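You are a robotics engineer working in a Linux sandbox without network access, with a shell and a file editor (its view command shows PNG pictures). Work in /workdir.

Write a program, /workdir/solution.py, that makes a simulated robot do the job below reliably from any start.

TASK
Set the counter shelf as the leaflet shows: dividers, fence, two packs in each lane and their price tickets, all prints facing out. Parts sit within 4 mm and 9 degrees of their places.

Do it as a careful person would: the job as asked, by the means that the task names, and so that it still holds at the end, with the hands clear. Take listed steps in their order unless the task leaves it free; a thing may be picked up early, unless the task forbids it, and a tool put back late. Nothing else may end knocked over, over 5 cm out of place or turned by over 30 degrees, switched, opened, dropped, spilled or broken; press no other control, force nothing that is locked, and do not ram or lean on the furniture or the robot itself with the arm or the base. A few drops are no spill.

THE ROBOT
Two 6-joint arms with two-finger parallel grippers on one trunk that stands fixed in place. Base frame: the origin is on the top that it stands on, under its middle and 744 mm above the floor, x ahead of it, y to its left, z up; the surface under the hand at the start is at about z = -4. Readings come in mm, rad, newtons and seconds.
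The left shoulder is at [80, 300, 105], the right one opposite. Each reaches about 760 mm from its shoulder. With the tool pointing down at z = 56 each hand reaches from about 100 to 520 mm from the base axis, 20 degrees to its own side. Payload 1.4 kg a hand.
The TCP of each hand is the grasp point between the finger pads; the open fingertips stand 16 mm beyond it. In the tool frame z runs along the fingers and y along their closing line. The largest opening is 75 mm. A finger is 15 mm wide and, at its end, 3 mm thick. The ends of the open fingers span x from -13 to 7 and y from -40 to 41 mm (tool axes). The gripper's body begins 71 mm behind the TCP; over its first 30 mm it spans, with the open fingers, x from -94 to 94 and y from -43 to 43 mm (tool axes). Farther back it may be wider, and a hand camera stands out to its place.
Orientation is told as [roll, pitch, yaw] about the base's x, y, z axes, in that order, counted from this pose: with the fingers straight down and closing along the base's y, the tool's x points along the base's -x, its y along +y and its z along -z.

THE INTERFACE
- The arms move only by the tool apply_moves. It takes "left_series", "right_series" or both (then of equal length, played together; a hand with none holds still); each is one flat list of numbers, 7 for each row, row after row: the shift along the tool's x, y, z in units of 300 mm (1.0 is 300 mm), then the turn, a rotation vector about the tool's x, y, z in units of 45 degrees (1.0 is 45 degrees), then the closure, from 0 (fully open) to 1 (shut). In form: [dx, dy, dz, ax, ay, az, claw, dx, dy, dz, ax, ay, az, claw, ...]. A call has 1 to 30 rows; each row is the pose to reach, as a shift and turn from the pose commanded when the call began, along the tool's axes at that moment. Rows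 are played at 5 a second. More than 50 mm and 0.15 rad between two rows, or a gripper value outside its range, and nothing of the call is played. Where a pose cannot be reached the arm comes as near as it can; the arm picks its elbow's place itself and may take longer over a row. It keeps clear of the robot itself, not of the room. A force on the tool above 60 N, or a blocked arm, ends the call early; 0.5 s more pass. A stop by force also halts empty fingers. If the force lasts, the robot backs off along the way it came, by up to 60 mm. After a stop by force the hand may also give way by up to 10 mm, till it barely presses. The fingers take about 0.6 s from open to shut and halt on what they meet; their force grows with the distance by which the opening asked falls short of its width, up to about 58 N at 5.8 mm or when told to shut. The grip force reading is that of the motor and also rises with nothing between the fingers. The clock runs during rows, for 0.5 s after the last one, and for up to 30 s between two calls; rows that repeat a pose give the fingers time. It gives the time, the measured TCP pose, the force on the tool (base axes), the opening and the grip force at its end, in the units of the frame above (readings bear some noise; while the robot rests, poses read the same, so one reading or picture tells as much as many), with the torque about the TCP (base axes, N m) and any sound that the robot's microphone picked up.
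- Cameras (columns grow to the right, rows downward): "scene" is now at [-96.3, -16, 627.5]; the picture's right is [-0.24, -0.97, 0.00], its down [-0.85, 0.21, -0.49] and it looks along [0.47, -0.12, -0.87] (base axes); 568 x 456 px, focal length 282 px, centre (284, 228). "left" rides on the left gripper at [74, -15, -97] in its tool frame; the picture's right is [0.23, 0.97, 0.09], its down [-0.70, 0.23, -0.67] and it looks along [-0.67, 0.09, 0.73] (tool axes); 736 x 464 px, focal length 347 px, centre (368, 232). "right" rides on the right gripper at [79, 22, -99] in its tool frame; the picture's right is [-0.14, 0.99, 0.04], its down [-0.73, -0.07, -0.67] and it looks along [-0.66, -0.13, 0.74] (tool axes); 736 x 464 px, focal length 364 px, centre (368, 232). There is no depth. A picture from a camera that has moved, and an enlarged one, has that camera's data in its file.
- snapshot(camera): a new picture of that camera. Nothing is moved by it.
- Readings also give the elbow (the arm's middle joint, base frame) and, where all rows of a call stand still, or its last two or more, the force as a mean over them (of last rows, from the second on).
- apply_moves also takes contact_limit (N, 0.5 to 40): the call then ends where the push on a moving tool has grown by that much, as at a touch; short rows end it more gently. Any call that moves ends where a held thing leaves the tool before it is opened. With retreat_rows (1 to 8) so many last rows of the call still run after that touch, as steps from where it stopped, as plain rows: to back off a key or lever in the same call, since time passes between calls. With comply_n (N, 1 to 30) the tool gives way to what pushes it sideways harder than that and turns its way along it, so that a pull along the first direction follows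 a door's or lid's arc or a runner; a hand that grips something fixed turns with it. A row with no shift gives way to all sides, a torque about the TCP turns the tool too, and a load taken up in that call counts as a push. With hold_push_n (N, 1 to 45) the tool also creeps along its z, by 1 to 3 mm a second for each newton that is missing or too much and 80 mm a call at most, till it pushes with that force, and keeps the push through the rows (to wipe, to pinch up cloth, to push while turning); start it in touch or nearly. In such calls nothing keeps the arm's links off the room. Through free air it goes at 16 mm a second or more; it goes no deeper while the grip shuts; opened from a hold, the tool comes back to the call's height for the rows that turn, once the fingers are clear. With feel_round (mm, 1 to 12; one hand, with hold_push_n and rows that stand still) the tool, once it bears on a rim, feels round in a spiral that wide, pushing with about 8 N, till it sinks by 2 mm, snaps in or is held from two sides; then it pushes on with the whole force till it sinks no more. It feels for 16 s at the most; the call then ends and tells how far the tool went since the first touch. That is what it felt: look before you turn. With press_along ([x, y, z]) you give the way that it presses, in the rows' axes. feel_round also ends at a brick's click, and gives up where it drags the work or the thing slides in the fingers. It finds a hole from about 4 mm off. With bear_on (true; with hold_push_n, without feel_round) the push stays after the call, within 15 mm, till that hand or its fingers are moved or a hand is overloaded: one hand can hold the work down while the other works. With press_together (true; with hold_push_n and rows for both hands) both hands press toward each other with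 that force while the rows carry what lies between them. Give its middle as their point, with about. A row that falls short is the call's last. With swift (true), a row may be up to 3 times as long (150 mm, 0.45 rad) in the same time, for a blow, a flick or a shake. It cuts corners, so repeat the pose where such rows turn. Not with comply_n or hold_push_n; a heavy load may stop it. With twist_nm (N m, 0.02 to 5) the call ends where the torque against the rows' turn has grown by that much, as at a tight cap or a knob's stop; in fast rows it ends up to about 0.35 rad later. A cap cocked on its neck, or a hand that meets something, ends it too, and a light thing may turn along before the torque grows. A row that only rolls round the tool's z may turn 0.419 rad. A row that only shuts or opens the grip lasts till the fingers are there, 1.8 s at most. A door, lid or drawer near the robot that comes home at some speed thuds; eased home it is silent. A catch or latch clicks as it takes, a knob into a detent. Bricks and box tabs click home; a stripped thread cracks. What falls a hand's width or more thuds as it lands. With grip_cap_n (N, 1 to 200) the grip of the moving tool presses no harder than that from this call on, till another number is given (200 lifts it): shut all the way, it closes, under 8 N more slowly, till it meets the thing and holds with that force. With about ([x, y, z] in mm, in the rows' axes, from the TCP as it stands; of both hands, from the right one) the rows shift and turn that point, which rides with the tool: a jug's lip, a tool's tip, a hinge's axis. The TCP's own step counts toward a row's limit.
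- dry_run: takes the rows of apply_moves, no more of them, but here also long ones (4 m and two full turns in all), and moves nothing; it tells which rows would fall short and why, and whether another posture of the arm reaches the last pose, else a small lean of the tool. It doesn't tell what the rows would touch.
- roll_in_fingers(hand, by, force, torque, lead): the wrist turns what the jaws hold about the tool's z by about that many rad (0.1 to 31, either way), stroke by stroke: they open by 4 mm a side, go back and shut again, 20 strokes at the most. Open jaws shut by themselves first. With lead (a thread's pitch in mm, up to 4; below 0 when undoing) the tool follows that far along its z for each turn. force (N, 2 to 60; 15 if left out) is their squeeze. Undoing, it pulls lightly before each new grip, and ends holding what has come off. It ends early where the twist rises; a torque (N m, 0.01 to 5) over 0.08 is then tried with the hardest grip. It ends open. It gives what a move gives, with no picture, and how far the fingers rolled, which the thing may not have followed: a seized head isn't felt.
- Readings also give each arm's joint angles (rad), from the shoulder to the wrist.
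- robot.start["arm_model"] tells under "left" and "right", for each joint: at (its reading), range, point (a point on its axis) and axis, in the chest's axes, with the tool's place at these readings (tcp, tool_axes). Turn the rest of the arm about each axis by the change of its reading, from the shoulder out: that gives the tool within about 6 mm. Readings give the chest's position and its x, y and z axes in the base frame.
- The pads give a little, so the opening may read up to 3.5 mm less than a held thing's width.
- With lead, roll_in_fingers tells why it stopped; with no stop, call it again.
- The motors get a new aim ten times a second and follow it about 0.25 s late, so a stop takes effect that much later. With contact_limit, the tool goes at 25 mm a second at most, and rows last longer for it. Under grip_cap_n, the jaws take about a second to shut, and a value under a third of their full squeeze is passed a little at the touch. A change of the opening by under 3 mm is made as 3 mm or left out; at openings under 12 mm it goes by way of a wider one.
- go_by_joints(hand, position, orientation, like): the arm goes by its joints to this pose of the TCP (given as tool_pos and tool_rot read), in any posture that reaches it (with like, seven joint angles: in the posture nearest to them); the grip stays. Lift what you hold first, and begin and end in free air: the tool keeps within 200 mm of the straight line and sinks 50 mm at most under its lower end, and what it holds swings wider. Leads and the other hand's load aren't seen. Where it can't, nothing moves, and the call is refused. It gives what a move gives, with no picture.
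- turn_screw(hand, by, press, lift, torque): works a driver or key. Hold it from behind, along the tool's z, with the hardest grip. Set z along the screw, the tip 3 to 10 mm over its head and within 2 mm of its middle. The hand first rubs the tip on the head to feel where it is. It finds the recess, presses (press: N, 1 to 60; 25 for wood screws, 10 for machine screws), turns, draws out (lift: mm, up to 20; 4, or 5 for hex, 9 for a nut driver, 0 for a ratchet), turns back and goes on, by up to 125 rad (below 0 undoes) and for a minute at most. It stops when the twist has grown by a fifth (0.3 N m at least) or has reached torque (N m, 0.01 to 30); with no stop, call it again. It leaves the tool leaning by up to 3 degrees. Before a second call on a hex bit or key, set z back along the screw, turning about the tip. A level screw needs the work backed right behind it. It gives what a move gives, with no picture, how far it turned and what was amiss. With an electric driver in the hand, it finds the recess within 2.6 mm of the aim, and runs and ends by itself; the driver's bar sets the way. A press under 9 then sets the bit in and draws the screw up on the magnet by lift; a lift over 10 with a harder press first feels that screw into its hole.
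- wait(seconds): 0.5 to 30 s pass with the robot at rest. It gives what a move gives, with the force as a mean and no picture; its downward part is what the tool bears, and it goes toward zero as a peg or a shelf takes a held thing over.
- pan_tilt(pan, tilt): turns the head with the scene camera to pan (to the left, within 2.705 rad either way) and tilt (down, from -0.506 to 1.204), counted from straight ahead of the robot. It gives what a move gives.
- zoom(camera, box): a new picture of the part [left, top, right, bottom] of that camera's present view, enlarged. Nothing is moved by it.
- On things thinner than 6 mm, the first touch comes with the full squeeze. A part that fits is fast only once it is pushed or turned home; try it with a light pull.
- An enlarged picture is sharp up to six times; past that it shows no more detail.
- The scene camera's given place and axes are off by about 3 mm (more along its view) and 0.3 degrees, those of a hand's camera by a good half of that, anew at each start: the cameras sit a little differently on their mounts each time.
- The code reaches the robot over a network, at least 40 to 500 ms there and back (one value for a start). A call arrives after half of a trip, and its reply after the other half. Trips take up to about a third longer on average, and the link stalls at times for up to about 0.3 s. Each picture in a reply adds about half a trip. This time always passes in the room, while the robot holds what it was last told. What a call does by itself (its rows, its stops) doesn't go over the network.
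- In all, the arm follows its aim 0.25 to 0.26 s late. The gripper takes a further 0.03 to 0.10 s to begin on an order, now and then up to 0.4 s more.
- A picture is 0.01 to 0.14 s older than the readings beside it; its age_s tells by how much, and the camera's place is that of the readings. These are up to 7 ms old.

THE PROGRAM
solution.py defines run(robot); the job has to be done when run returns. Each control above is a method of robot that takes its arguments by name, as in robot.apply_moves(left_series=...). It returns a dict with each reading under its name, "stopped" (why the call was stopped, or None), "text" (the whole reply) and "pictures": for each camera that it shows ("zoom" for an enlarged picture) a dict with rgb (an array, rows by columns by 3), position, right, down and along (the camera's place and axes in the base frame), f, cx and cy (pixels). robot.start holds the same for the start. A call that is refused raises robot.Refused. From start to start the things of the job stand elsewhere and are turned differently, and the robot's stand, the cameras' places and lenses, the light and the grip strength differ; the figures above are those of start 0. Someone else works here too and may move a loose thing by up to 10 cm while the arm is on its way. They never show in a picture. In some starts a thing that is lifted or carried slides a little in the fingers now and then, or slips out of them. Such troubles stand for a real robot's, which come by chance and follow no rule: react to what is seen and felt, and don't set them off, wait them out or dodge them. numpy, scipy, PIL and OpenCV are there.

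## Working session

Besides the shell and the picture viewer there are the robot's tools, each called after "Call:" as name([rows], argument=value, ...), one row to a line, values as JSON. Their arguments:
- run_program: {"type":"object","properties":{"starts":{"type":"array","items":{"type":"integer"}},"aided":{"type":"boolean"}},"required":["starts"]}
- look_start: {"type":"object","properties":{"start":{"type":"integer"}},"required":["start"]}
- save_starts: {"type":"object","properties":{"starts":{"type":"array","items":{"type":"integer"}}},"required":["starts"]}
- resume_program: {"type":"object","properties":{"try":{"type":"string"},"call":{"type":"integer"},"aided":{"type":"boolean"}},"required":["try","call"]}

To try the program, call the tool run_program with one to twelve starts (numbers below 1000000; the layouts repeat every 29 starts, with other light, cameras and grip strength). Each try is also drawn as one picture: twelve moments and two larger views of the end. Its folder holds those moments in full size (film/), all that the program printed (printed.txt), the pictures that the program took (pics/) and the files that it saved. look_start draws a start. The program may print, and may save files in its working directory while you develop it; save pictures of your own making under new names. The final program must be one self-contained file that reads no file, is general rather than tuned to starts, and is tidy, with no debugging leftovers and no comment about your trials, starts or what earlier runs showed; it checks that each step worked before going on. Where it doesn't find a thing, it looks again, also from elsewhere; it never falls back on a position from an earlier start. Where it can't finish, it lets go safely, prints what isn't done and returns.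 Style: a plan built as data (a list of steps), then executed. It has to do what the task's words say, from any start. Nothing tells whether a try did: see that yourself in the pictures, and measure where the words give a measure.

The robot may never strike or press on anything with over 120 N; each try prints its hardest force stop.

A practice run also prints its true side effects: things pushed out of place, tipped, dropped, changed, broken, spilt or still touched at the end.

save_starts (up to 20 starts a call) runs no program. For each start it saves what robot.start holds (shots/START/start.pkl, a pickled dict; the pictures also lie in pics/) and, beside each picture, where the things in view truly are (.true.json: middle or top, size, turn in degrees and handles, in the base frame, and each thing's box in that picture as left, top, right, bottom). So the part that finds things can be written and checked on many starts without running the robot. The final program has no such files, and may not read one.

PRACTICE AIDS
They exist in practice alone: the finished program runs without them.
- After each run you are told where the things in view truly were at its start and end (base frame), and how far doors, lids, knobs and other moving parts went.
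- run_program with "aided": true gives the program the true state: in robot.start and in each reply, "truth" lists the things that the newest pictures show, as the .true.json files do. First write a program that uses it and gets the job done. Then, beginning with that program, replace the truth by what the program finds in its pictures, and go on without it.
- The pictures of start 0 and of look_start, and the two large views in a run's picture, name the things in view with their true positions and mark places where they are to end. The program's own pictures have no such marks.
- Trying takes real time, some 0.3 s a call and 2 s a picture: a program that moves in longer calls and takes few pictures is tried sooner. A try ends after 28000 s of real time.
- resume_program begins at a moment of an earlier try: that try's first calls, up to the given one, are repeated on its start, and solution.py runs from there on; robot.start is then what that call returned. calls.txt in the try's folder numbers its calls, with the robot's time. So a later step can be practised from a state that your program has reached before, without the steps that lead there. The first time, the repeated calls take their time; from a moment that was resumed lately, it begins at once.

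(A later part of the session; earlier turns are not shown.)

```bash
cd /workdir; cat src/30_vision.py src/40_survey.py
```

```text
# ---------------------------------------------------------------------------
# Pictures, and fitting shapes to their edges
# ---------------------------------------------------------------------------

DIRECTIONS = 12


def camera_pose(picture):
    axes = np.column_stack([picture["right"], picture["down"], picture["along"]])
    return pose(picture["position"], Rotation.from_matrix(axes).as_matrix())


class View:
    """A picture with its camera, and the parts of the robot that stand in its way."""

    def __init__(self, picture, at=None, blockers=Boxes()):
        self.at = camera_pose(picture) if at is None else at
        self.rgb = np.ascontiguousarray(picture["rgb"], dtype=np.uint8)
        self.f = float(picture["f"])
        self.centre = np.array([picture["cx"], picture["cy"]]) - 0.5
        self.size = np.array(self.rgb.shape[1::-1])
        self.blockers = blockers
        self.white = np.full(3, 150.0)

    @property
    def eye(self):
        return self.at[:3, 3]

    def move_to(self, at):
        self.at, self.blockers = at, self.blockers.placed(at @ inverse(self.at))

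    def local(self, points):
        return (points - self.eye) @ self.at[:3, :3]

    def pixels(self, points):
        local = self.local(np.asarray(points, float))
        return self.centre + self.f * local[..., :2] / np.maximum(local[..., 2:], 1.0)

    def shows(self, points, border=0):
        pixels = self.pixels(points)
        inside = np.all((pixels >= border) & (pixels <= self.size - 1 - border), axis=-1)
        return inside & (self.local(points)[..., 2] > 20)

    def sees(self, points, blockers=Boxes(), border=0):
        return self.shows(points, border) & ~(self.blockers + blockers).hide(self.eye, points).any(axis=1)

    def flow(self, points):
        """How each point's pixel changes as the point moves: N x 2 x 3."""
        local = self.local(points)
        axes = self.at[:3, :3].T
        slope = (local[:, :2] / local[:, 2:])[:, :, None]
        return (axes[None, :2] - slope * axes[2]) * (self.f / local[:, 2])[:, None, None]

    def rays(self, pixels):
        flat = (np.asarray(pixels, float) - self.centre) / self.f
        return np.concatenate([flat, np.ones_like(flat[..., :1])], axis=-1) @ self.at[:3, :3].T

    def at_height(self, pixels, z):
        rays = self.rays(pixels)
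        return self.eye + rays * (z - self.eye[2]) / rays[..., 2:]

    def sample(self, pixels):
        """The picture's colours at a 2-d array of pixel places."""
        return cv2.remap(self.rgb, pixels.astype(np.float32), None, cv2.INTER_LINEAR,
                         borderMode=cv2.BORDER_REPLICATE).astype(np.float32)

    def balance(self, points):
        """Take the colour seen at most of these points as white."""
        if len(points) > 20:
            self.white = np.median(self.sample(self.pixels(points)[None])[0], axis=0) + 1

    def tint(self, points):
        """Hue (degrees, -60 to 300), saturation and brightness at these points."""
        if not len(points):
            return np.zeros((3, 0))
        pixels = self.pixels(points).reshape(len(points), -1, 2)
        rgb = sum(self.sample(pixels + 0.5 * corner[1:]) for corner in SIGNS[:4]) / (4 * self.white)
        hue, saturation, brightness = cv2.split(cv2.cvtColor(rgb.astype(np.float32), cv2.COLOR_RGB2HSV))
        return np.reshape([(hue + 60) % 360 - 60, saturation, brightness], (3, *points.shape[:-1]))

    @cached_property
    def edge_maps(self):
        """For each edge direction, each pixel's distance (quarter pixels) from an edge that runs so."""
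        xx = yy = xy = 0
        for channel in cv2.split(self.rgb):
            smooth = np.log(cv2.GaussianBlur(channel.astype(np.float32), (0, 0), 1.0) + 25)
            dx, dy = cv2.Sobel(smooth, cv2.CV_32F, 1, 0), cv2.Sobel(smooth, cv2.CV_32F, 0, 1)
            xx, yy, xy = xx + dx * dx, yy + dy * dy, xy + dx * dy
        angle, strength = 0.5 * np.arctan2(2 * xy, xx - yy), np.sqrt((xx + yy) / 3) * 1000
        floor = max(60.0, 2.2 * float(np.median(strength[::3, ::3])))
        rows, columns = np.nonzero(cv2.Canny((strength * np.cos(angle)).astype(np.int16),
                                             (strength * np.sin(angle)).astype(np.int16),
                                             floor, 1.5 * floor, L2gradient=True))
        maps = np.ones((DIRECTIONS, *angle.shape), np.uint8)
        for k, layer in enumerate(maps):
            layer[rows, columns] = np.cos(2 * (angle[rows, columns] - k * math.pi / DIRECTIONS)) < 0.8
            layer[:] = np.minimum(4 * cv2.distanceTransform(layer, cv2.DIST_L2, 3).clip(0, 64) + 0.5, 255)
        return maps

    def nearness(self, pixels, tangents, reach):
        """How near (0 to 1) each pixel is to an edge along its tangent; 0 outside the picture."""
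        kind = np.rint(np.arctan2(tangents[..., 0], -tangents[..., 1]) * DIRECTIONS / math.pi).astype(int)
        index = np.rint(pixels).astype(int)
        column, row = np.clip(index[..., 0], 0, self.size[0] - 1), np.clip(index[..., 1], 0, self.size[1] - 1)
        near = np.maximum(0.0, 1 - (self.edge_maps[kind % DIRECTIONS, row, column] / (4.0 * reach)) ** 2)
        return near * (column == index[..., 0]) * (row == index[..., 1])

    def edge_offsets(self, points, directions, bright, reach):
        """Across each edge point: the normal, and the offset and clarity of the nearest clear edge."""
        flow = self.flow(points)
        tangents = unit(np.einsum("nij,nj->ni", flow, directions))
        normals = tangents[:, ::-1] * [1, -1]
        side = np.sign(np.einsum("ni,nij,nj->n", normals, flow, bright))
        steps = np.arange(-2 * math.ceil(reach) - 4, 2 * math.ceil(reach) + 5) / 2
        line = self.pixels(points)[:, None] + normals[:, None] * steps[:, None]
        profile = sum(self.sample(line + tangents[:, None] * along) for along in (-2, -1, 0, 1, 2)) / 5
        slope = ndimage.gaussian_filter1d(profile, 1.4, axis=1, order=1, mode="nearest") * 2
        slope /= profile.mean(axis=(1, 2), keepdims=True) + 25
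        strength = np.where(side[:, None] == 0, np.sqrt((slope ** 2).mean(axis=2)),
                            slope.mean(axis=2) * side[:, None])
        middle, before, after = strength[:, 3:-3], strength[:, 2:-4], strength[:, 4:-2]
        peak = (middle > before) & (middle >= after) & (middle > 0.008)
        merit = peak * middle / (np.abs(middle) + 0.03) * np.exp(-(steps[3:-3] / reach) ** 2)
        rows, best = np.arange(len(points)), merit.argmax(axis=1)
        a, b, c = before[rows, best], middle[rows, best], after[rows, best]
        offsets = steps[3:-3][best] + 0.25 * (a - c) / np.minimum(a - 2 * b + c, -1e-9)
        found = merit[rows, best] > 0
        clarity = found * b * b / (b * b + 0.018 ** 2)
        return np.einsum("ni,nij->nj", normals, flow), offsets * found, clarity


def freedom(shift=(0, 0, 0), turn=(0, 0, 0), size=0.0, axes=np.eye(3)):
    """The expected errors of a pose, as columns of (shift, turn, growth)."""
    columns = np.zeros((7, 7))
    columns[:3, :3], columns[3:6, 3:6], columns[6, 6] = axes * shift, axes * turn, size
    return columns[:, columns.any(axis=0)]


def point_motion(points, pivot):
    """How points move with a shift, a turn and a growth about the pivot: N x 3 x 7."""
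    arm = points - pivot
    out = np.zeros((len(points), 3, 7))
    out[:, :, :3] = np.eye(3)
    out[:, :, 3:6] = np.cross(np.eye(3), arm[:, None]).transpose(0, 2, 1)
    out[:, :, 6] = arm
    return out


class Fit:
    """The pose of a shape that best explains the edges in some views.

    It may differ from the guess by a mix of the columns of `loose`, about `pivot`.
    """

    def __init__(self, views, shape, guess, scale, loose, pivot=None, blockers=Boxes()):
        self.views, self.shape, self.blockers = views, shape, blockers
        self.guess, self.guessed_scale, self.loose = guess, scale, loose
        self.pivot = guess[:3, 3] if pivot is None else pivot
        self.mix = np.zeros(loose.shape[1])
        self.information = np.zeros((7, 7))
        self.support = self.seen = 0.0

    @property
    def change(self):
        return self.loose @ self.mix

    @property
    def merit(self):
        """The support, less something for how far the fit has strayed."""
        return self.support - (0.002 + 0.3 / max(self.seen, 12)) * self.mix @ self.mix

    @property
    def verdict(self):
        """Whether the views show the shape; None if too little of it is in sight."""
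        return self.support > (0.3 if self.shape.faint else 0.4) if self.seen >= 25 else None

    @property
    def scale(self):
        return self.guessed_scale * (1 + self.change[6])

    @property
    def at(self):
        change = self.change
        turn = rot_of(change[3:6])
        arm = (1 + change[6]) * turn @ (self.guess[:3, 3] - self.pivot)
        return pose(self.pivot + change[:3] + arm, turn @ self.guess[:3, :3])

    def edges(self, view):
        rows = self.shape.in_sight(view, self.at, self.scale, self.blockers)
        return rows[:, :3], rows[:, 3:6], rows[:, 6:9], rows[:, 14]

    def refine(self, reaches=(4, 3, 2, 2)):
        for reach in reaches:
            table = [np.zeros((0, 10))]
            for view in self.views:
                points, directions, bright, trust = self.edges(view)
                if len(points):
                    across, offsets, clarity = view.edge_offsets(points, directions, bright, reach)
                    slopes = np.einsum("ni,nij->nj", across, point_motion(points, self.pivot + self.change[:3]))
                    trust = trust / (1 + np.sum((across * SHAPE_NOISE / EDGE_NOISE) ** 2, axis=1))
                    table.append(np.column_stack([slopes, offsets, clarity, trust]))
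            table = np.vstack(table)
            slopes, (offsets, clarity, trust) = table[:, :7], table[:, 7:].T
            rates, step = slopes @ self.loose, np.zeros_like(self.mix)
            for width in (0.6 * reach, 0.4 * reach, 0.3 * reach):
                weights = trust * clarity / (1 + ((offsets - rates @ step) / width) ** 2) ** 2
                step = np.linalg.solve(rates.T @ (rates * weights[:, None]) + np.eye(len(step)),
                                       rates.T @ (weights * offsets) - self.mix)
            self.mix = self.mix + step
            self.information = slopes.T @ (slopes * weights[:, None])
            self.seen = len(offsets)
            self.support = float(np.sum(clarity * np.exp(-((offsets - rates @ step) / 1.2) ** 2))) / max(self.seen, 12)
        return self

    def search(self, tries=1500, rivals=3):
        """Find the pose from far off: breed random mixes on the edge maps, and refine the best."""
        random = np.random.default_rng(0)
        parts = []
        for view in self.views:
            points, directions, _, trust = self.edges(view)
            some = random.permutation(len(points))[:240 // len(self.views)]
            if len(some):
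                flow = view.flow(points[some])
                rate = (flow @ point_motion(points[some], self.pivot) @ self.loose).reshape(2 * len(some), -1)
                parts.append((view, view.pixels(points[some]), np.einsum("nij,nj->ni", flow, directions[some]),
                              rate, np.sqrt(trust[some])))
        if not parts:
            return self
        rates, total = np.vstack([part[3] for part in parts]), sum(part[4].sum() for part in parts)
        gains, ways = np.linalg.eigh(rates.T @ rates * 2 / len(rates))
        gains = np.sqrt(np.maximum(gains, 1e-9))
        mixes = random.normal(size=(tries, len(gains))) * 1.2
        mixes[0] = 0
        reach = max(4.0, 0.35 * gains.max())
        while True:
            merit = sum(view.nearness(pixels + (mixes @ rate.T).reshape(len(mixes), -1, 2), tangents, reach) @ weights
                        for view, pixels, tangents, rate, weights in parts) / total
            mixes = mixes[np.argsort(0.002 * (mixes ** 2).sum(axis=1) - merit)]
            done = reach <= 2.5
            mixes = mixes[apart(mixes @ ways * gains, 3.0 if done else 0.6 * reach, rivals if done else 16)]
            if done:
                break
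            brood = random.normal(size=(tries // 32, *mixes.shape)) * np.minimum(0.35 * reach / gains, 0.6) @ ways.T
            mixes = np.vstack([mixes, *(mixes + brood)])
            reach = max(2.5, 0.7 * reach)
        start, results = self.mix, []
        for mix in mixes:
            self.mix = start + mix
            self.refine((3, 2))
            results.append((self.merit, self.mix))
        self.mix = max(results, key=lambda result: result[0])[1]
        return self.refine((2, 2))


def apart(points, distance, count):
    """The numbers of the first points that keep this distance from those before them."""
    left, chosen = np.arange(len(points)), []
    while len(left) and len(chosen) < count:
        chosen.append(left[0])
        left = left[np.linalg.norm(points[left] - points[left[0]], axis=1) > distance]
    return chosen


# ---------------------------------------------------------------------------
# Telling things in a picture
# ---------------------------------------------------------------------------
# The world's frame is the scene camera's, scaled so that the table lies at TABLE.
# Each arm finds out through its own camera how that frame lies to its joints.

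TABLE = -4.0
CELL = 2.0
GRID = np.stack(np.meshgrid(np.arange(-160, 800, CELL), np.arange(-1040, 840, CELL), indexing="ij"), axis=-1)
# Lowest hue, highest hue and least saturation.
HUES = {"red": (-18, 15.5, 0.45), "orange": (15.5, 35.5, 0.5), "yellow": (35.5, 62, 0.5),
        "blue": (198, 236, 0.38), "green": (95, 175, 0.33)}
# Strips of a face (start, end, width; in half sizes) that are printed on the front and plain on the back.
PRINTED_STRIPS = {"pack": [((-0.6, z), (0.6, z), (0, 0.14)) for z in (0.72, -0.07)],
                  "ticket": [((-0.6, z), (0.6, z), (0, 0.15)) for z in (0.65, 0.5)]}


def level(z, every=1):
    """The grid's points at this height."""
    return np.insert(GRID[::every, ::every], 2, z, axis=-1)


def has_colour(tint, colour, slack=0.0):
    low, high, saturation = HUES[colour]
    return (tint[0] > low - slack) & (tint[0] < high + slack) & (tint[1] > saturation - 0.015 * slack) & (tint[2] > 0.1)


def paint(view, thing, at, blockers, slack=0.0):
    """How well (0 to 1) the view shows the part's colour at this pose, and the hue that it has there."""
    low = {"pack": -0.85, "fence": -0.2}.get(thing.kind, 0.7)
    lattice = itertools.product(np.linspace(-0.88, 0.88, 12), (-0.8, 0, 0.8) if thing.kind == "pack" else (0,),
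                                np.linspace(low, 0.95, 5))
    points = apply(at, np.array(list(lattice)) * thing.half)
    tint = view.tint(points[view.sees(points, blockers)])
    if thing.kind == "divider":
        return np.sum((tint[1] < 0.22 + 0.015 * slack) & (tint[2] > 0.3)) / max(tint.shape[1], 12), 0.0
    hues = tint[0, has_colour(tint, thing.colour or "green", slack + 4 * (thing.kind == "pack"))]
    return min(1.0, 2 * len(hues) / max(tint.shape[1], 12)), float(np.median(hues)) if len(hues) else 0.0


def front_evidence(view, thing, at, blockers):
    """Above 0 if the part's front is where this pose has it, below 0 if its back is there."""
    eye = apply(inverse(at), view.eye)
    side, pixels_per_mm = np.sign(eye[1]), view.f * abs(eye[1]) / (eye @ eye)
    ink = 0.0
    for start, end, width in PRINTED_STRIPS[thing.kind]:
        strip = np.linspace(start, end, 40) + np.linspace((0, 0), width, 4)[:, None]
        points = apply(at, np.insert(strip, 1, side, axis=-1) * thing.half)
        if abs(unit(eye)[1]) > 0.2 and view.sees(points.reshape(-1, 3), blockers.grown(1.0)).all():
            rgb = view.sample(view.pixels(points))
            detail = np.std(rgb - ndimage.gaussian_filter1d(rgb, 4, axis=1)) / (rgb.mean() + 10)
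            ink += np.clip(math.log(detail / 0.035 + 1e-3), -1, 1)
    return float(-side * min(pixels_per_mm, 2.0) * ink)


def shadow(body, z, eye=UP * 1e6):
    """The cells of the level z that the eye has in line with these boxes."""
    mask = np.zeros(GRID.shape[:2], np.uint8)
    for corners in body.corners():
        rays = corners - eye
        cells = (eye + rays * (z - eye[2]) / np.minimum(rays[:, 2:], -10.0))[:, :2] - GRID[0, 0]
        cv2.fillConvexPoly(mask, cv2.convexHull(np.rint(cells[:, ::-1] / CELL).astype(np.int32)), 1)
    return mask > 0


def sweep(view, rows, top, z, mask, count, period=math.pi):
    """The likeliest places and turns at height z of a body with these edge rows, its points `top` on the mask."""
    middle, size = top.mean(axis=0), np.ptp(top[:, :2], axis=0) / 2
    fill = np.ones((2 * int(size.min() / CELL / 2) + 3,) * 2)
    cells = np.argwhere(cv2.morphologyEx(mask.astype(np.uint8), cv2.MORPH_CLOSE, fill))
    rows = rows[np.random.default_rng(0).permutation(len(rows))[:120]]
    padded = np.pad(mask, 80)
    places = (cells + 80) @ (padded.shape[1], 1)
    found = []
    for yaw in np.arange(0, period, 2.5 / size.max()):
        turn = rot_z(yaw)
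        steps = np.rint(((top - middle) @ turn.T)[:, :2] / CELL).astype(int) @ (padded.shape[1], 1)
        cover = padded.ravel()[places[:, None] + steps].mean(axis=1)
        spots = np.insert(GRID[0, 0] + CELL * cells[cover > 0.55] - (turn @ middle)[:2], 2, z, axis=1)
        cover = cover[cover > 0.55]
        for some, kept in ((rows[:36], 150), (rows, 60)):
            points = spots[:, None] + some[:, :3] @ turn.T
            pixels = view.pixels(points)
            merit = cover * view.nearness(pixels, view.pixels(points + some[:, 3:6] @ turn.T) - pixels, 3.5).mean(axis=1)
            best = np.argsort(-merit)[:kept]
            spots, cover, merit = spots[best], cover[best], merit[best]
        found.append(np.column_stack([spots, np.full(len(spots), yaw), merit]))
    found = np.vstack(found)
    found = found[np.argsort(-found[:, 4])]
    phase = found[:, 3] * 2 * math.pi / period
    marks = np.column_stack([found[:, :2], 0.4 * size.max() * np.cos(phase), 0.4 * size.max() * np.sin(phase)])
    return [pose(each[:3], rot_z(each[3])) for each in found[apart(marks, 10.0, count)]]


def header_guesses(view, shelf, scale):
    """Poses of the shelf that go with the green band of its header."""
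    points = level(TABLE + (SHELF_TOP - 2) * scale)
    mask = ndimage.binary_dilation(has_colour(view.tint(points), "green") & view.shows(points))
    top = np.array([(x, 66.8, SHELF_TOP) for x in np.linspace(-135, 135, 16)]) * scale
    return sweep(view, shelf.shape.lines(scale), top, TABLE, mask, 3, 2 * math.pi)


def find_shelf(view, shelf):
    guesses = [(at, scale) for scale in (0.93, 0.97, 1.01, 1.05, 1.09) for at in header_guesses(view, shelf, scale)]
    loose = freedom((4, 4, 0), (0, 0, 0.02), 0.02)
    fit = max((Fit([view], shelf.shape, at, scale, loose).search(700, 2) for at, scale in guesses),
              key=lambda each: each.support, default=None)
    fit = fit and Fit([view], shelf.shape, fit.at, fit.scale, 0.4 * loose).search(700, 2)
    return fit if fit and fit.support > 0.6 else None


def find_leaflet(view, overview, shelf):
    """The leaflet behind the shelf, and the lanes' colours from left to right as its fourth picture has them."""
    leaflet, upright = Thing("leaflet"), rot_z(-math.pi / 2) @ rot_x(-LEAFLET_LEAN)
    fits = []
    for x, y in itertools.product((130, 180, 230), range(-210, 211, 70)):
        rough = Fit([overview], leaflet.shape, pose(shelf.at[:3, 3] + (x, y, LEAFLET_FOOT), upright), 1.0,
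                    freedom((25, 30, 0), (0, 0, 0.13), 0.04), blockers=shelf.body()).search(700, 2)
        fits.append(Fit([view], leaflet.shape, rough.at, rough.scale, freedom((5, 5, 0), (0, 0, 0.015), 0.015),
                        blockers=shelf.body()).search(700, 2))
    patches = np.array([[(x + a, 0, z + b) for a in range(-5, 6) for b in range(-4, 5)]
                        for x, z in ((127, 214), (145.5, 213), (164, 209), (183, 207))])
    for fit in sorted(fits, key=lambda each: (0.5 - each.support) * each.seen):
        hues, saturations, _ = np.median(view.tint(apply(fit.at, fit.scale * patches)), axis=2)
        if fit.support > 0.6 and saturations.min() > 0.15 and np.diff(np.sort(hues)).min() > 8:
            leaflet.at, leaflet.scale = fit.at, fit.scale
            return leaflet, [COLOURS[rank] for rank in np.argsort(np.argsort(hues))]
    return None, None


def find_walls(view, leaflet, blockers):
    """Walls along the table's far and right edges: the clearest long lines behind and beside the leaflet."""
    best = (0.0,)
    for yaw in yaw_of(leaflet.at) + np.arange(-0.16, 0.161, 0.01):
        frame, merit, edges = pose(leaflet.at[:3, 3], rot_z(yaw)), 0.0, []
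        for axis, across, along in ((0, np.arange(380, 800, 4), np.arange(-500, 100, 15)),
                                    (1, np.arange(60, 400, 4), np.arange(-600, 550, 15))):
            flat = np.stack(np.meshgrid(across, along, indexing="ij")[::1 - 2 * axis], axis=-1)
            points = apply(frame, np.insert(flat, 2, 0, axis=-1))
            seen = view.sees(points.reshape(-1, 3), blockers).reshape(flat.shape[:2])
            shade = np.log(view.sample(view.pixels(points)) + 10)
            steps = np.minimum(np.linalg.norm(shade[3:] - shade[:-3], axis=2), 0.2) * (seen[3:] & seen[:-3])
            merit += steps.mean(axis=1).max()
            edges.append(across[steps.mean(axis=1).argmax()] + 6)
        best = max(best, (merit, *edges, frame), key=lambda each: each[0])
    _, right, far, frame = best
    return boxes([(right, right + 500), (-2000, 2000), (-100, 1500)],
                 [(-2000, 2000), (far, far + 500), (-100, 1500)]).placed(frame)


def find_parts(view, thing, foot, known, region):
    """The merits, hues and poses of parts like this one that stand at the height `foot` in this region."""
    half, blockers = thing.half, bodies(known)
    z = foot + 2 * half[2]
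    points = level(z)
    tint = view.tint(points)
    rows = thing.shape.lines(thing.scale)
    if thing.kind == "divider":
        mask = (tint[1] < 0.2) & (tint[2] > 0.7) & (tint[2] > ndimage.uniform_filter(tint[2], 7) + 0.04)
    else:
        mask = has_colour(tint, thing.colour or "green", 4 * (thing.kind == "pack"))
        mask &= tint[2] > 0.45 * (thing.kind == "ticket")
    mask &= view.shows(points) & region
    if thing.kind == "pack":
        taller = blockers[blockers.corners()[:, :, 2].max(axis=1) > z + 20]
        mask |= shadow(taller, z, view.eye) & ndimage.maximum_filter(ndimage.minimum_filter(mask, 3), 11)
    else:
        bulky = [other for other in known if other.kind not in ("divider", "fence", "ticket")]
        mask = ndimage.binary_dilation(mask)
        mask &= (thing.kind == "fence") | ~shadow(bodies(bulky).grown(2) + view.blockers, z, view.eye)
        rows = rows[rows[:, 2] > -0.2 * half[2]]
    top = np.array([(x, y, 0) for x in np.sin(np.linspace(-1.3, 1.3, 10)) for y in (-1, 1)]) * (half - 3).clip(0)
    loose, out = freedom((3, 3, 0.5), (0, 0, 2 / half[0])), []
    for at in sweep(view, rows, top, foot + half[2], mask & ~shadow(blockers.grown(3), z), 24):
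        fit = Fit([view], thing.shape, at, thing.scale, loose, blockers=blockers).refine((4, 3, 3))
        if fit.support * paint(view, thing, fit.at, blockers)[0] > 0.3:
            fit = max(fit, Fit([view], thing.shape, fit.at, thing.scale, 2 * loose, blockers=blockers).search(320, 2),
                      key=lambda each: each.support)
            share, hue = paint(view, thing, fit.at, blockers)
            out.append((fit.support * share * min(1.0, 0.55 + fit.seen / len(thing.shape.lines(1))), hue, fit.at))
    return out
```

```bash
cd /workdir; cat src/45_world.py src/50_arm.py
```

```text
# ---------------------------------------------------------------------------
# What is known of the table
# ---------------------------------------------------------------------------

# The least merit of a find, and between which distances from the shelf it is looked for.
SOUGHT = {"pack": (0.6, 0, 700), "sign": (0.25, 320, 800), "fence": (0.45, 0, 500), "divider": (0.55, 0, 480),
          "ticket": (0.55, 0, 500)}
CLUTTER_CELLS, CLUTTER_HEIGHT = 10, 45.0


class World:
    def __init__(self):
        self.shelf, self.leaflet, self.sign, self.lanes = Thing("shelf"), Thing("leaflet"), Thing("sign"), None
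        self.parts = [Thing("divider") for _ in range(3)] + [Thing("fence")]
        self.parts += [Thing(kind, colour) for kind in ("pack", "pack", "ticket") for colour in COLOURS]
        self.walls = self.clutter = Boxes()
        self.bare, self.taken, self.racks = (np.zeros(GRID.shape[:2], bool) for _ in range(3))

    @property
    def known(self):
        return [thing for thing in (self.shelf, self.leaflet, self.sign, *self.parts) if thing.at is not None]

    @property
    def missing(self):
        return [part for part in self.parts if part.at is None]

    @property
    def loose(self):
        return [part for part in self.parts if part.at is not None and part.seat is None]

    @property
    def loose_plates(self):
        return [part for part in self.loose if part.kind != "pack"]

    def scenery(self, things):
        """The edges of these things as one shape, with all known things to hide them."""
        rows, count = [], 0
        for thing in things:
            rows.append(thing.shape.placed_rows(thing.at, thing.scale))
            rows[-1][:, 12] += count * (rows[-1][:, 12] >= 0)
            count += len(thing.shape.body)
        return Shape(bodies(things) + bodies(self.known, things), np.vstack(rows))

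    def balance(self, view):
        """Set the view's white by the table."""
        points = level(TABLE, 10)[10:32, 25:80].reshape(-1, 3)
        view.balance(points[view.sees(points, bodies(self.parts))])
        return view

    def move_shelf(self, at):
        self.shelf.at = at
        for part in self.parts:
            if part.seat is not None:
                part.at = at @ part.seat

    def seat_of(self, at):
        """This pose in the shelf's frame, or None if it lies outside the shelf."""
        seat = inverse(self.shelf.at) @ at
        return seat if np.all(np.abs(seat[:2, 3]) < self.shelf.half[:2]) else None

    def put(self, part, at):
        """Note where a part rests; with None, that it is in a hand or lost."""
        part.at, part.seat = at, None if at is None else self.seat_of(at)

    def free_poses(self, part, shunned):
        """Poses in which the part can stand on bare table, each with the space that is left round it."""
        free = ndimage.binary_closing(self.bare, iterations=2) & ~self.taken
        free &= ~shadow(bodies(self.known, [part]) + self.clutter + shunned, TABLE)
        space = CELL * ndimage.distance_transform_edt(free)
        spots, out = GRID[::8, ::8][space[::8, ::8] > 10], []
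        outline = np.array([(x, y, 0) for x in np.linspace(-1, 1, 9) for y in (-1, 1)]) * part.half
        for turn in map(rot_z, np.arange(12) * math.pi / 6):
            cells = (spots[:, None] + (outline @ turn.T)[:, :2] - GRID[0, 0]) / CELL
            left = ndimage.map_coordinates(space, cells.transpose(2, 0, 1), order=0).min(axis=1)
            good, left, chosen = spots[left > 10], left[left > 10], set()
            stretch = [np.abs(np.linalg.norm(good - base[:2], axis=1) - 300) for base in ARM_BASE.values()]
            for awkward in (*stretch, np.maximum(*stretch)):
                order = np.argsort(awkward / 100 + 25 / left)
                chosen.update(order[apart(good[order], 60, 8)])
            out += [(pose((*good[k], TABLE + part.half[2]), turn), left[k]) for k in chosen]
        return out

    def take_in_fixtures(self, view, overview):
        """Find the shelf, the leaflet and the walls, as far as they are not known."""
        if not self.lanes:
            fit = find_shelf(view, self.shelf)
            if fit:
                self.move_shelf(fit.at)
                for thing in (self.shelf, *self.parts):
                    thing.scale = fit.scale
        if self.shelf.at is not None and not self.lanes:
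            leaflet, self.lanes = find_leaflet(view, overview, self.shelf)
            if leaflet:
                self.leaflet = leaflet
                self.walls = find_walls(overview, leaflet, bodies(self.known))

    def take_in_parts(self, view):
        """Find in this view what is missing, and note which way the parts face and where the table is bare."""
        wanted, distance = self.missing, np.linalg.norm(GRID - self.shelf.at[:2, 3], axis=-1)
        for kind, (least, near, far) in SOUGHT.items():
            region = ~shadow(self.walls, TABLE) & (distance >= near) & (distance < far)
            self.seek(view, kind, least, region)
            fellows = [plate for plate in self.loose_plates if plate.kind == kind]
            self.seek(view, kind, least, shadow(bodies(fellows).grown(90), TABLE) if fellows else region)
        self.note_facing(view, wanted)
        self.note_table(view)

    def seek(self, view, kind, least, region):
        wanted = [each for each in (self.sign, *self.parts) if each.kind == kind and each.at is None]
        foot = TABLE + RACK_FLOOR * self.shelf.scale * (kind != "pack")
        finds = [(*find, colour) for colour, thing in {each.colour: each for each in wanted}.items()
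                 for find in find_parts(view, thing, foot, self.known, region)]
        for merit, hue, at, colour in sorted(finds, key=lambda find: -find[0]):
            thing = next((each for each in wanted if each.colour == colour and each.at is None), None)
            if thing and merit > least and self.could_be(thing, at, hue):
                for plate in self.loose_plates if kind == "pack" else ():
                    if plate.body().clearance(thing.body(at), 9)[0] < 1:
                        plate.at = plate.hue = None
                thing.at, thing.hue, thing.front = at, hue, 0.0

    def could_be(self, thing, at, hue):
        """Whether there is room for the thing here, and its hue goes with those of its kind."""
        for other in self.parts:
            if thing.colour and other.kind == thing.kind and other.hue is not None:
                order = np.sign(COLOURS.index(thing.colour) - COLOURS.index(other.colour))
                if order * (hue - other.hue) < 6 if order else abs(hue - other.hue) > 9:
                    return False
        others = bodies(self.known, self.loose_plates if thing.kind == "pack" else ())
        return thing.body(at).clearance(others + self.walls, 9)[0] > (4 if thing.kind == "divider" else -4)

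    def note_facing(self, view, parts):
        for part in parts:
            if part.kind in PRINTED_STRIPS and part.at is not None:
                part.front += front_evidence(view, part, part.at, bodies(self.known, [part]))
                if part.front < 0:
                    self.put(part, part.at @ HALF_TURN)
                    part.front = -part.front

    def note_table(self, view):
        points = level(TABLE + 10)
        hidden = shadow(bodies(self.known).grown(6) + view.blockers, TABLE + 10, view.eye)
        seen = view.shows(points) & ~hidden & ~shadow(self.walls.grown(25), TABLE) & (GRID[..., 0] > 40)
        seen &= np.linalg.norm(GRID - view.eye[:2], axis=-1) < 1.6 * view.eye[2]
        _, saturation, brightness = view.tint(points)
        self.taken |= seen & ndimage.binary_opening((saturation > 0.3) | (brightness < 0.3))
        self.bare |= seen & (saturation < 0.2) & (ndimage.morphological_gradient(brightness, 2) < 0.1)
        self.bare |= shadow(bodies(part for part in self.parts if part.kind == "pack").grown(8), TABLE)
        self.racks |= shadow(bodies(self.loose_plates).grown(60), TABLE)
        tiles = [mask.reshape(-1, CLUTTER_CELLS, mask.shape[1] // CLUTTER_CELLS, CLUTTER_CELLS).mean(axis=(1, 3))
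                 for mask in (self.taken, self.racks)]
        side = CELL * CLUTTER_CELLS
        self.clutter = joined(boxes([(x, x + side), (y, y + side), (TABLE, TABLE + height)]) for (x, y), height in zip(
            GRID[::CLUTTER_CELLS, ::CLUTTER_CELLS][tiles[0] > 0.1],
            np.where(tiles[1] > 0, RACK_TOP * self.shelf.scale, CLUTTER_HEIGHT)[tiles[0] > 0.1]))


# ---------------------------------------------------------------------------
# An arm, and where it truly is
# ---------------------------------------------------------------------------

# Expected errors: joint zeros (6), sag of shoulder and elbow (2), place (3), lean (2) and scale of the stand.
# Then shifts and turns: of the camera on its bracket, of the tool as it is just now, and of a held part.
ERROR_SPREAD = np.repeat([0.03, 0.006, 7.0, 0.004, 0.008, 1.3, 0.003, 1.8, 0.005, 0], [6, 2, 3, 2, 1, 3, 3, 3, 3, 6])
BRACKET, PASSING, SLIDE = slice(14, 20), slice(20, 26), slice(26, 32)
# How a part may have shifted and turned between the fingers, in the tool's axes.
SLIDING = np.r_[np.zeros(26), 1.0, 0.3, 1.0, 0.003, 0.02, 0.003]


def nudge(change):
    return pose(change[:3], rot_of(change[3:]))


class Arm:
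    """Maps between postures as read and poses in the world, and learns that map from pictures (a Kalman filter)."""

    def __init__(self, hand, mount, is_allowed):
        self.hand, self.mount, self.base = hand, mount, ARM_BASE[hand]
        self.is_allowed = is_allowed  # tells whether the robot lets an arm take a posture
        self.q = self.opening = None
        self.part = self.grasp = None  # what the hand holds, and its pose in the tool's frame when it was taken
        self.forget()

    def forget(self):
        self.errors, self.covariance, self.sightings = 0 * ERROR_SPREAD, np.diag(ERROR_SPREAD ** 2), 0

    def arrive(self, q):
        """The farther the arm has gone, the less is left of the tool's passing error."""
        kept = np.ones_like(self.errors)
        kept[PASSING] = 0.96 * math.exp(-way_length([q if self.q is None else self.q, q]) / 600)
        self.q, self.errors = q, kept * self.errors
        self.covariance = np.outer(kept, kept) * self.covariance + np.diag((1 - kept ** 2) * ERROR_SPREAD ** 2)

    def hold(self, part, grasp=None):
        self.part, self.grasp = part, grasp
        self.errors[SLIDE] = self.covariance[SLIDE] = self.covariance[:, SLIDE] = 0
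        self.covariance += np.diag(0.8 * SLIDING) ** 2

    @staticmethod
    def bend(q, errors):
        upper, fore = math.sin(q[1]), math.sin(q[1] + q[2] - FOREARM_BEND)
        return errors[:6] + (0, errors[6] * (upper + 0.7 * fore), errors[7] * fore, 0, 0, 0)

    def tool(self, q=None, errors=None):
        q, errors = self.q if q is None else q, self.errors if errors is None else errors
        tool, lean, passing = forward(self.hand, q + self.bend(q, errors)), rot_of((*errors[11:13], 0)), errors[PASSING]
        position = self.base + errors[8:11] + passing[:3] + (1 + errors[13]) * lean @ (tool[:3, 3] - self.base)
        return pose(position, rot_of(passing[3:]) @ lean @ tool[:3, :3])

    def camera(self, q=None, errors=None):
        return self.tool(q, errors) @ self.mount @ nudge((self.errors if errors is None else errors)[BRACKET])

    def held(self, errors=None):
        """The held part's pose in the tool's frame."""
        return nudge((self.errors if errors is None else errors)[SLIDE]) @ self.grasp

    def load(self):
        return self.part.body(self.held()) if self.part else Boxes()

    def reach(self, tool, margin=0.0):
        """The posture that brings the tool to this pose, or None."""
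        errors, passing, lean = self.errors, self.errors[PASSING], rot_of((*self.errors[11:13], 0))
        position = self.base + lean.T @ (tool[:3, 3] - self.base - errors[8:11] - passing[:3]) / (1 + errors[13])
        bent = posture(self.hand, pose(position, lean.T @ rot_of(-passing[3:]) @ tool[:3, :3]), -0.2)
        if bent is None:
            return None
        q = bent - self.bend(bent - errors[:6], errors)
        return q if min((q - Q_LOW).min(), (Q_HIGH - q).min()) >= margin else None

    def reach_leaning(self, tool, pivot, most, margin=0.03):
        """As reach, but the tool may lean outward about the pivot, by as little as will do."""
        across = unit(np.cross(tool[:3, 3] - self.base, UP))
        for lean in np.arange(0, most + 1e-6, 0.025):
            q = self.reach(pose(pivot, rot_of(lean * across)) @ pose(-pivot) @ tool, margin)
            if q is not None:
                return q
        return None

    def rates(self, seems, pivot):
        """How a pose that depends on the errors shifts, and turns about the pivot, with each of them."""
        undo, steps = inverse(seems(self.errors)), np.maximum(0.01 * ERROR_SPREAD, 1e-4)
        moves = np.array([seems(self.errors + step) @ undo for step in np.diag(steps)])
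        return np.hstack([moves[:, :3] @ (*pivot, 1) - pivot, moves[:, (2, 0, 1), (1, 2, 0)]]).T / steps

    def doubt(self, q):
        """The variance of the TCP's place in this posture, as the hand's camera would judge it."""
        rates = self.rates(lambda errors: self.camera(q, errors), self.tool(q)[:3, 3])[:3]
        return np.trace(rates @ self.covariance @ rates.T)

    def learn(self, view, shape, scale, seems, noise, blockers):
        """Learn from a shape whose pose in the view is seems(errors). Returns the fit."""
        tcp = self.tool()[:3, 3]
        rates = self.rates(seems, tcp)
        gain = self.covariance @ rates.T
        spread = rates @ gain + np.diag(np.repeat([noise, noise / 350], 3) ** 2)
        loose = np.vstack([np.linalg.cholesky(spread), np.zeros(6)])
        fit = Fit([view], shape, seems(self.errors), scale, loose, tcp, blockers)
        if fit.search(5000 if self.sightings < 4 else 800).verdict:
            information = fit.information[:6, :6]
            self.errors = self.errors + gain @ np.linalg.solve(spread, fit.change[:6])
            learnt = gain @ information @ np.linalg.solve(np.eye(6) + spread @ information, gain.T)
            self.covariance = self.covariance - (learnt + learnt.T) / 2
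        return fit

    def locate(self, view, scenery, noise):
        """Learn from how the hand's view shows scenery whose places are known this well. Returns the verdict."""
        fit = self.learn(view, scenery, 1.0, lambda errors: view.at @ inverse(self.camera(None, errors)), noise,
                         self.load().placed(self.tool()).grown(2.5))
        view.move_to(self.camera())
        verdict = fit.verdict if fit.seen > 150 else None
        self.sightings += bool(verdict)
        return verdict

    def watch_part(self, hand_view, scene_view, blockers):
        """Learn from how the views show the held part, which now and then slides far. Returns their verdicts."""
        def in_scene(errors):
            return self.tool(None, errors) @ self.held(errors)

        def in_hand(errors):
            return hand_view.at @ inverse(self.camera(None, errors)) @ in_scene(errors)

        errors, covariance, outcomes = self.errors, self.covariance, []
        for slide, rarity in ((0.3, 0.0), (4.0, 0.12)):
            self.errors, self.covariance = errors, covariance + np.diag(slide * SLIDING) ** 2
            fits = [self.learn(view, self.part.shape, self.part.scale, seems, noise, blockers)
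                    for view, seems, noise in ((hand_view, in_hand, 0.3), (scene_view, in_scene, 0.6))]
            support = sum(fit.support * fit.seen for fit in fits) / (sum(fit.seen for fit in fits) + 20)
            outcomes.append((support - rarity, self.errors, self.covariance, fits))
        _, self.errors, self.covariance, fits = max(outcomes, key=lambda each: each[0])
        return [fit.verdict for fit in fits]
```

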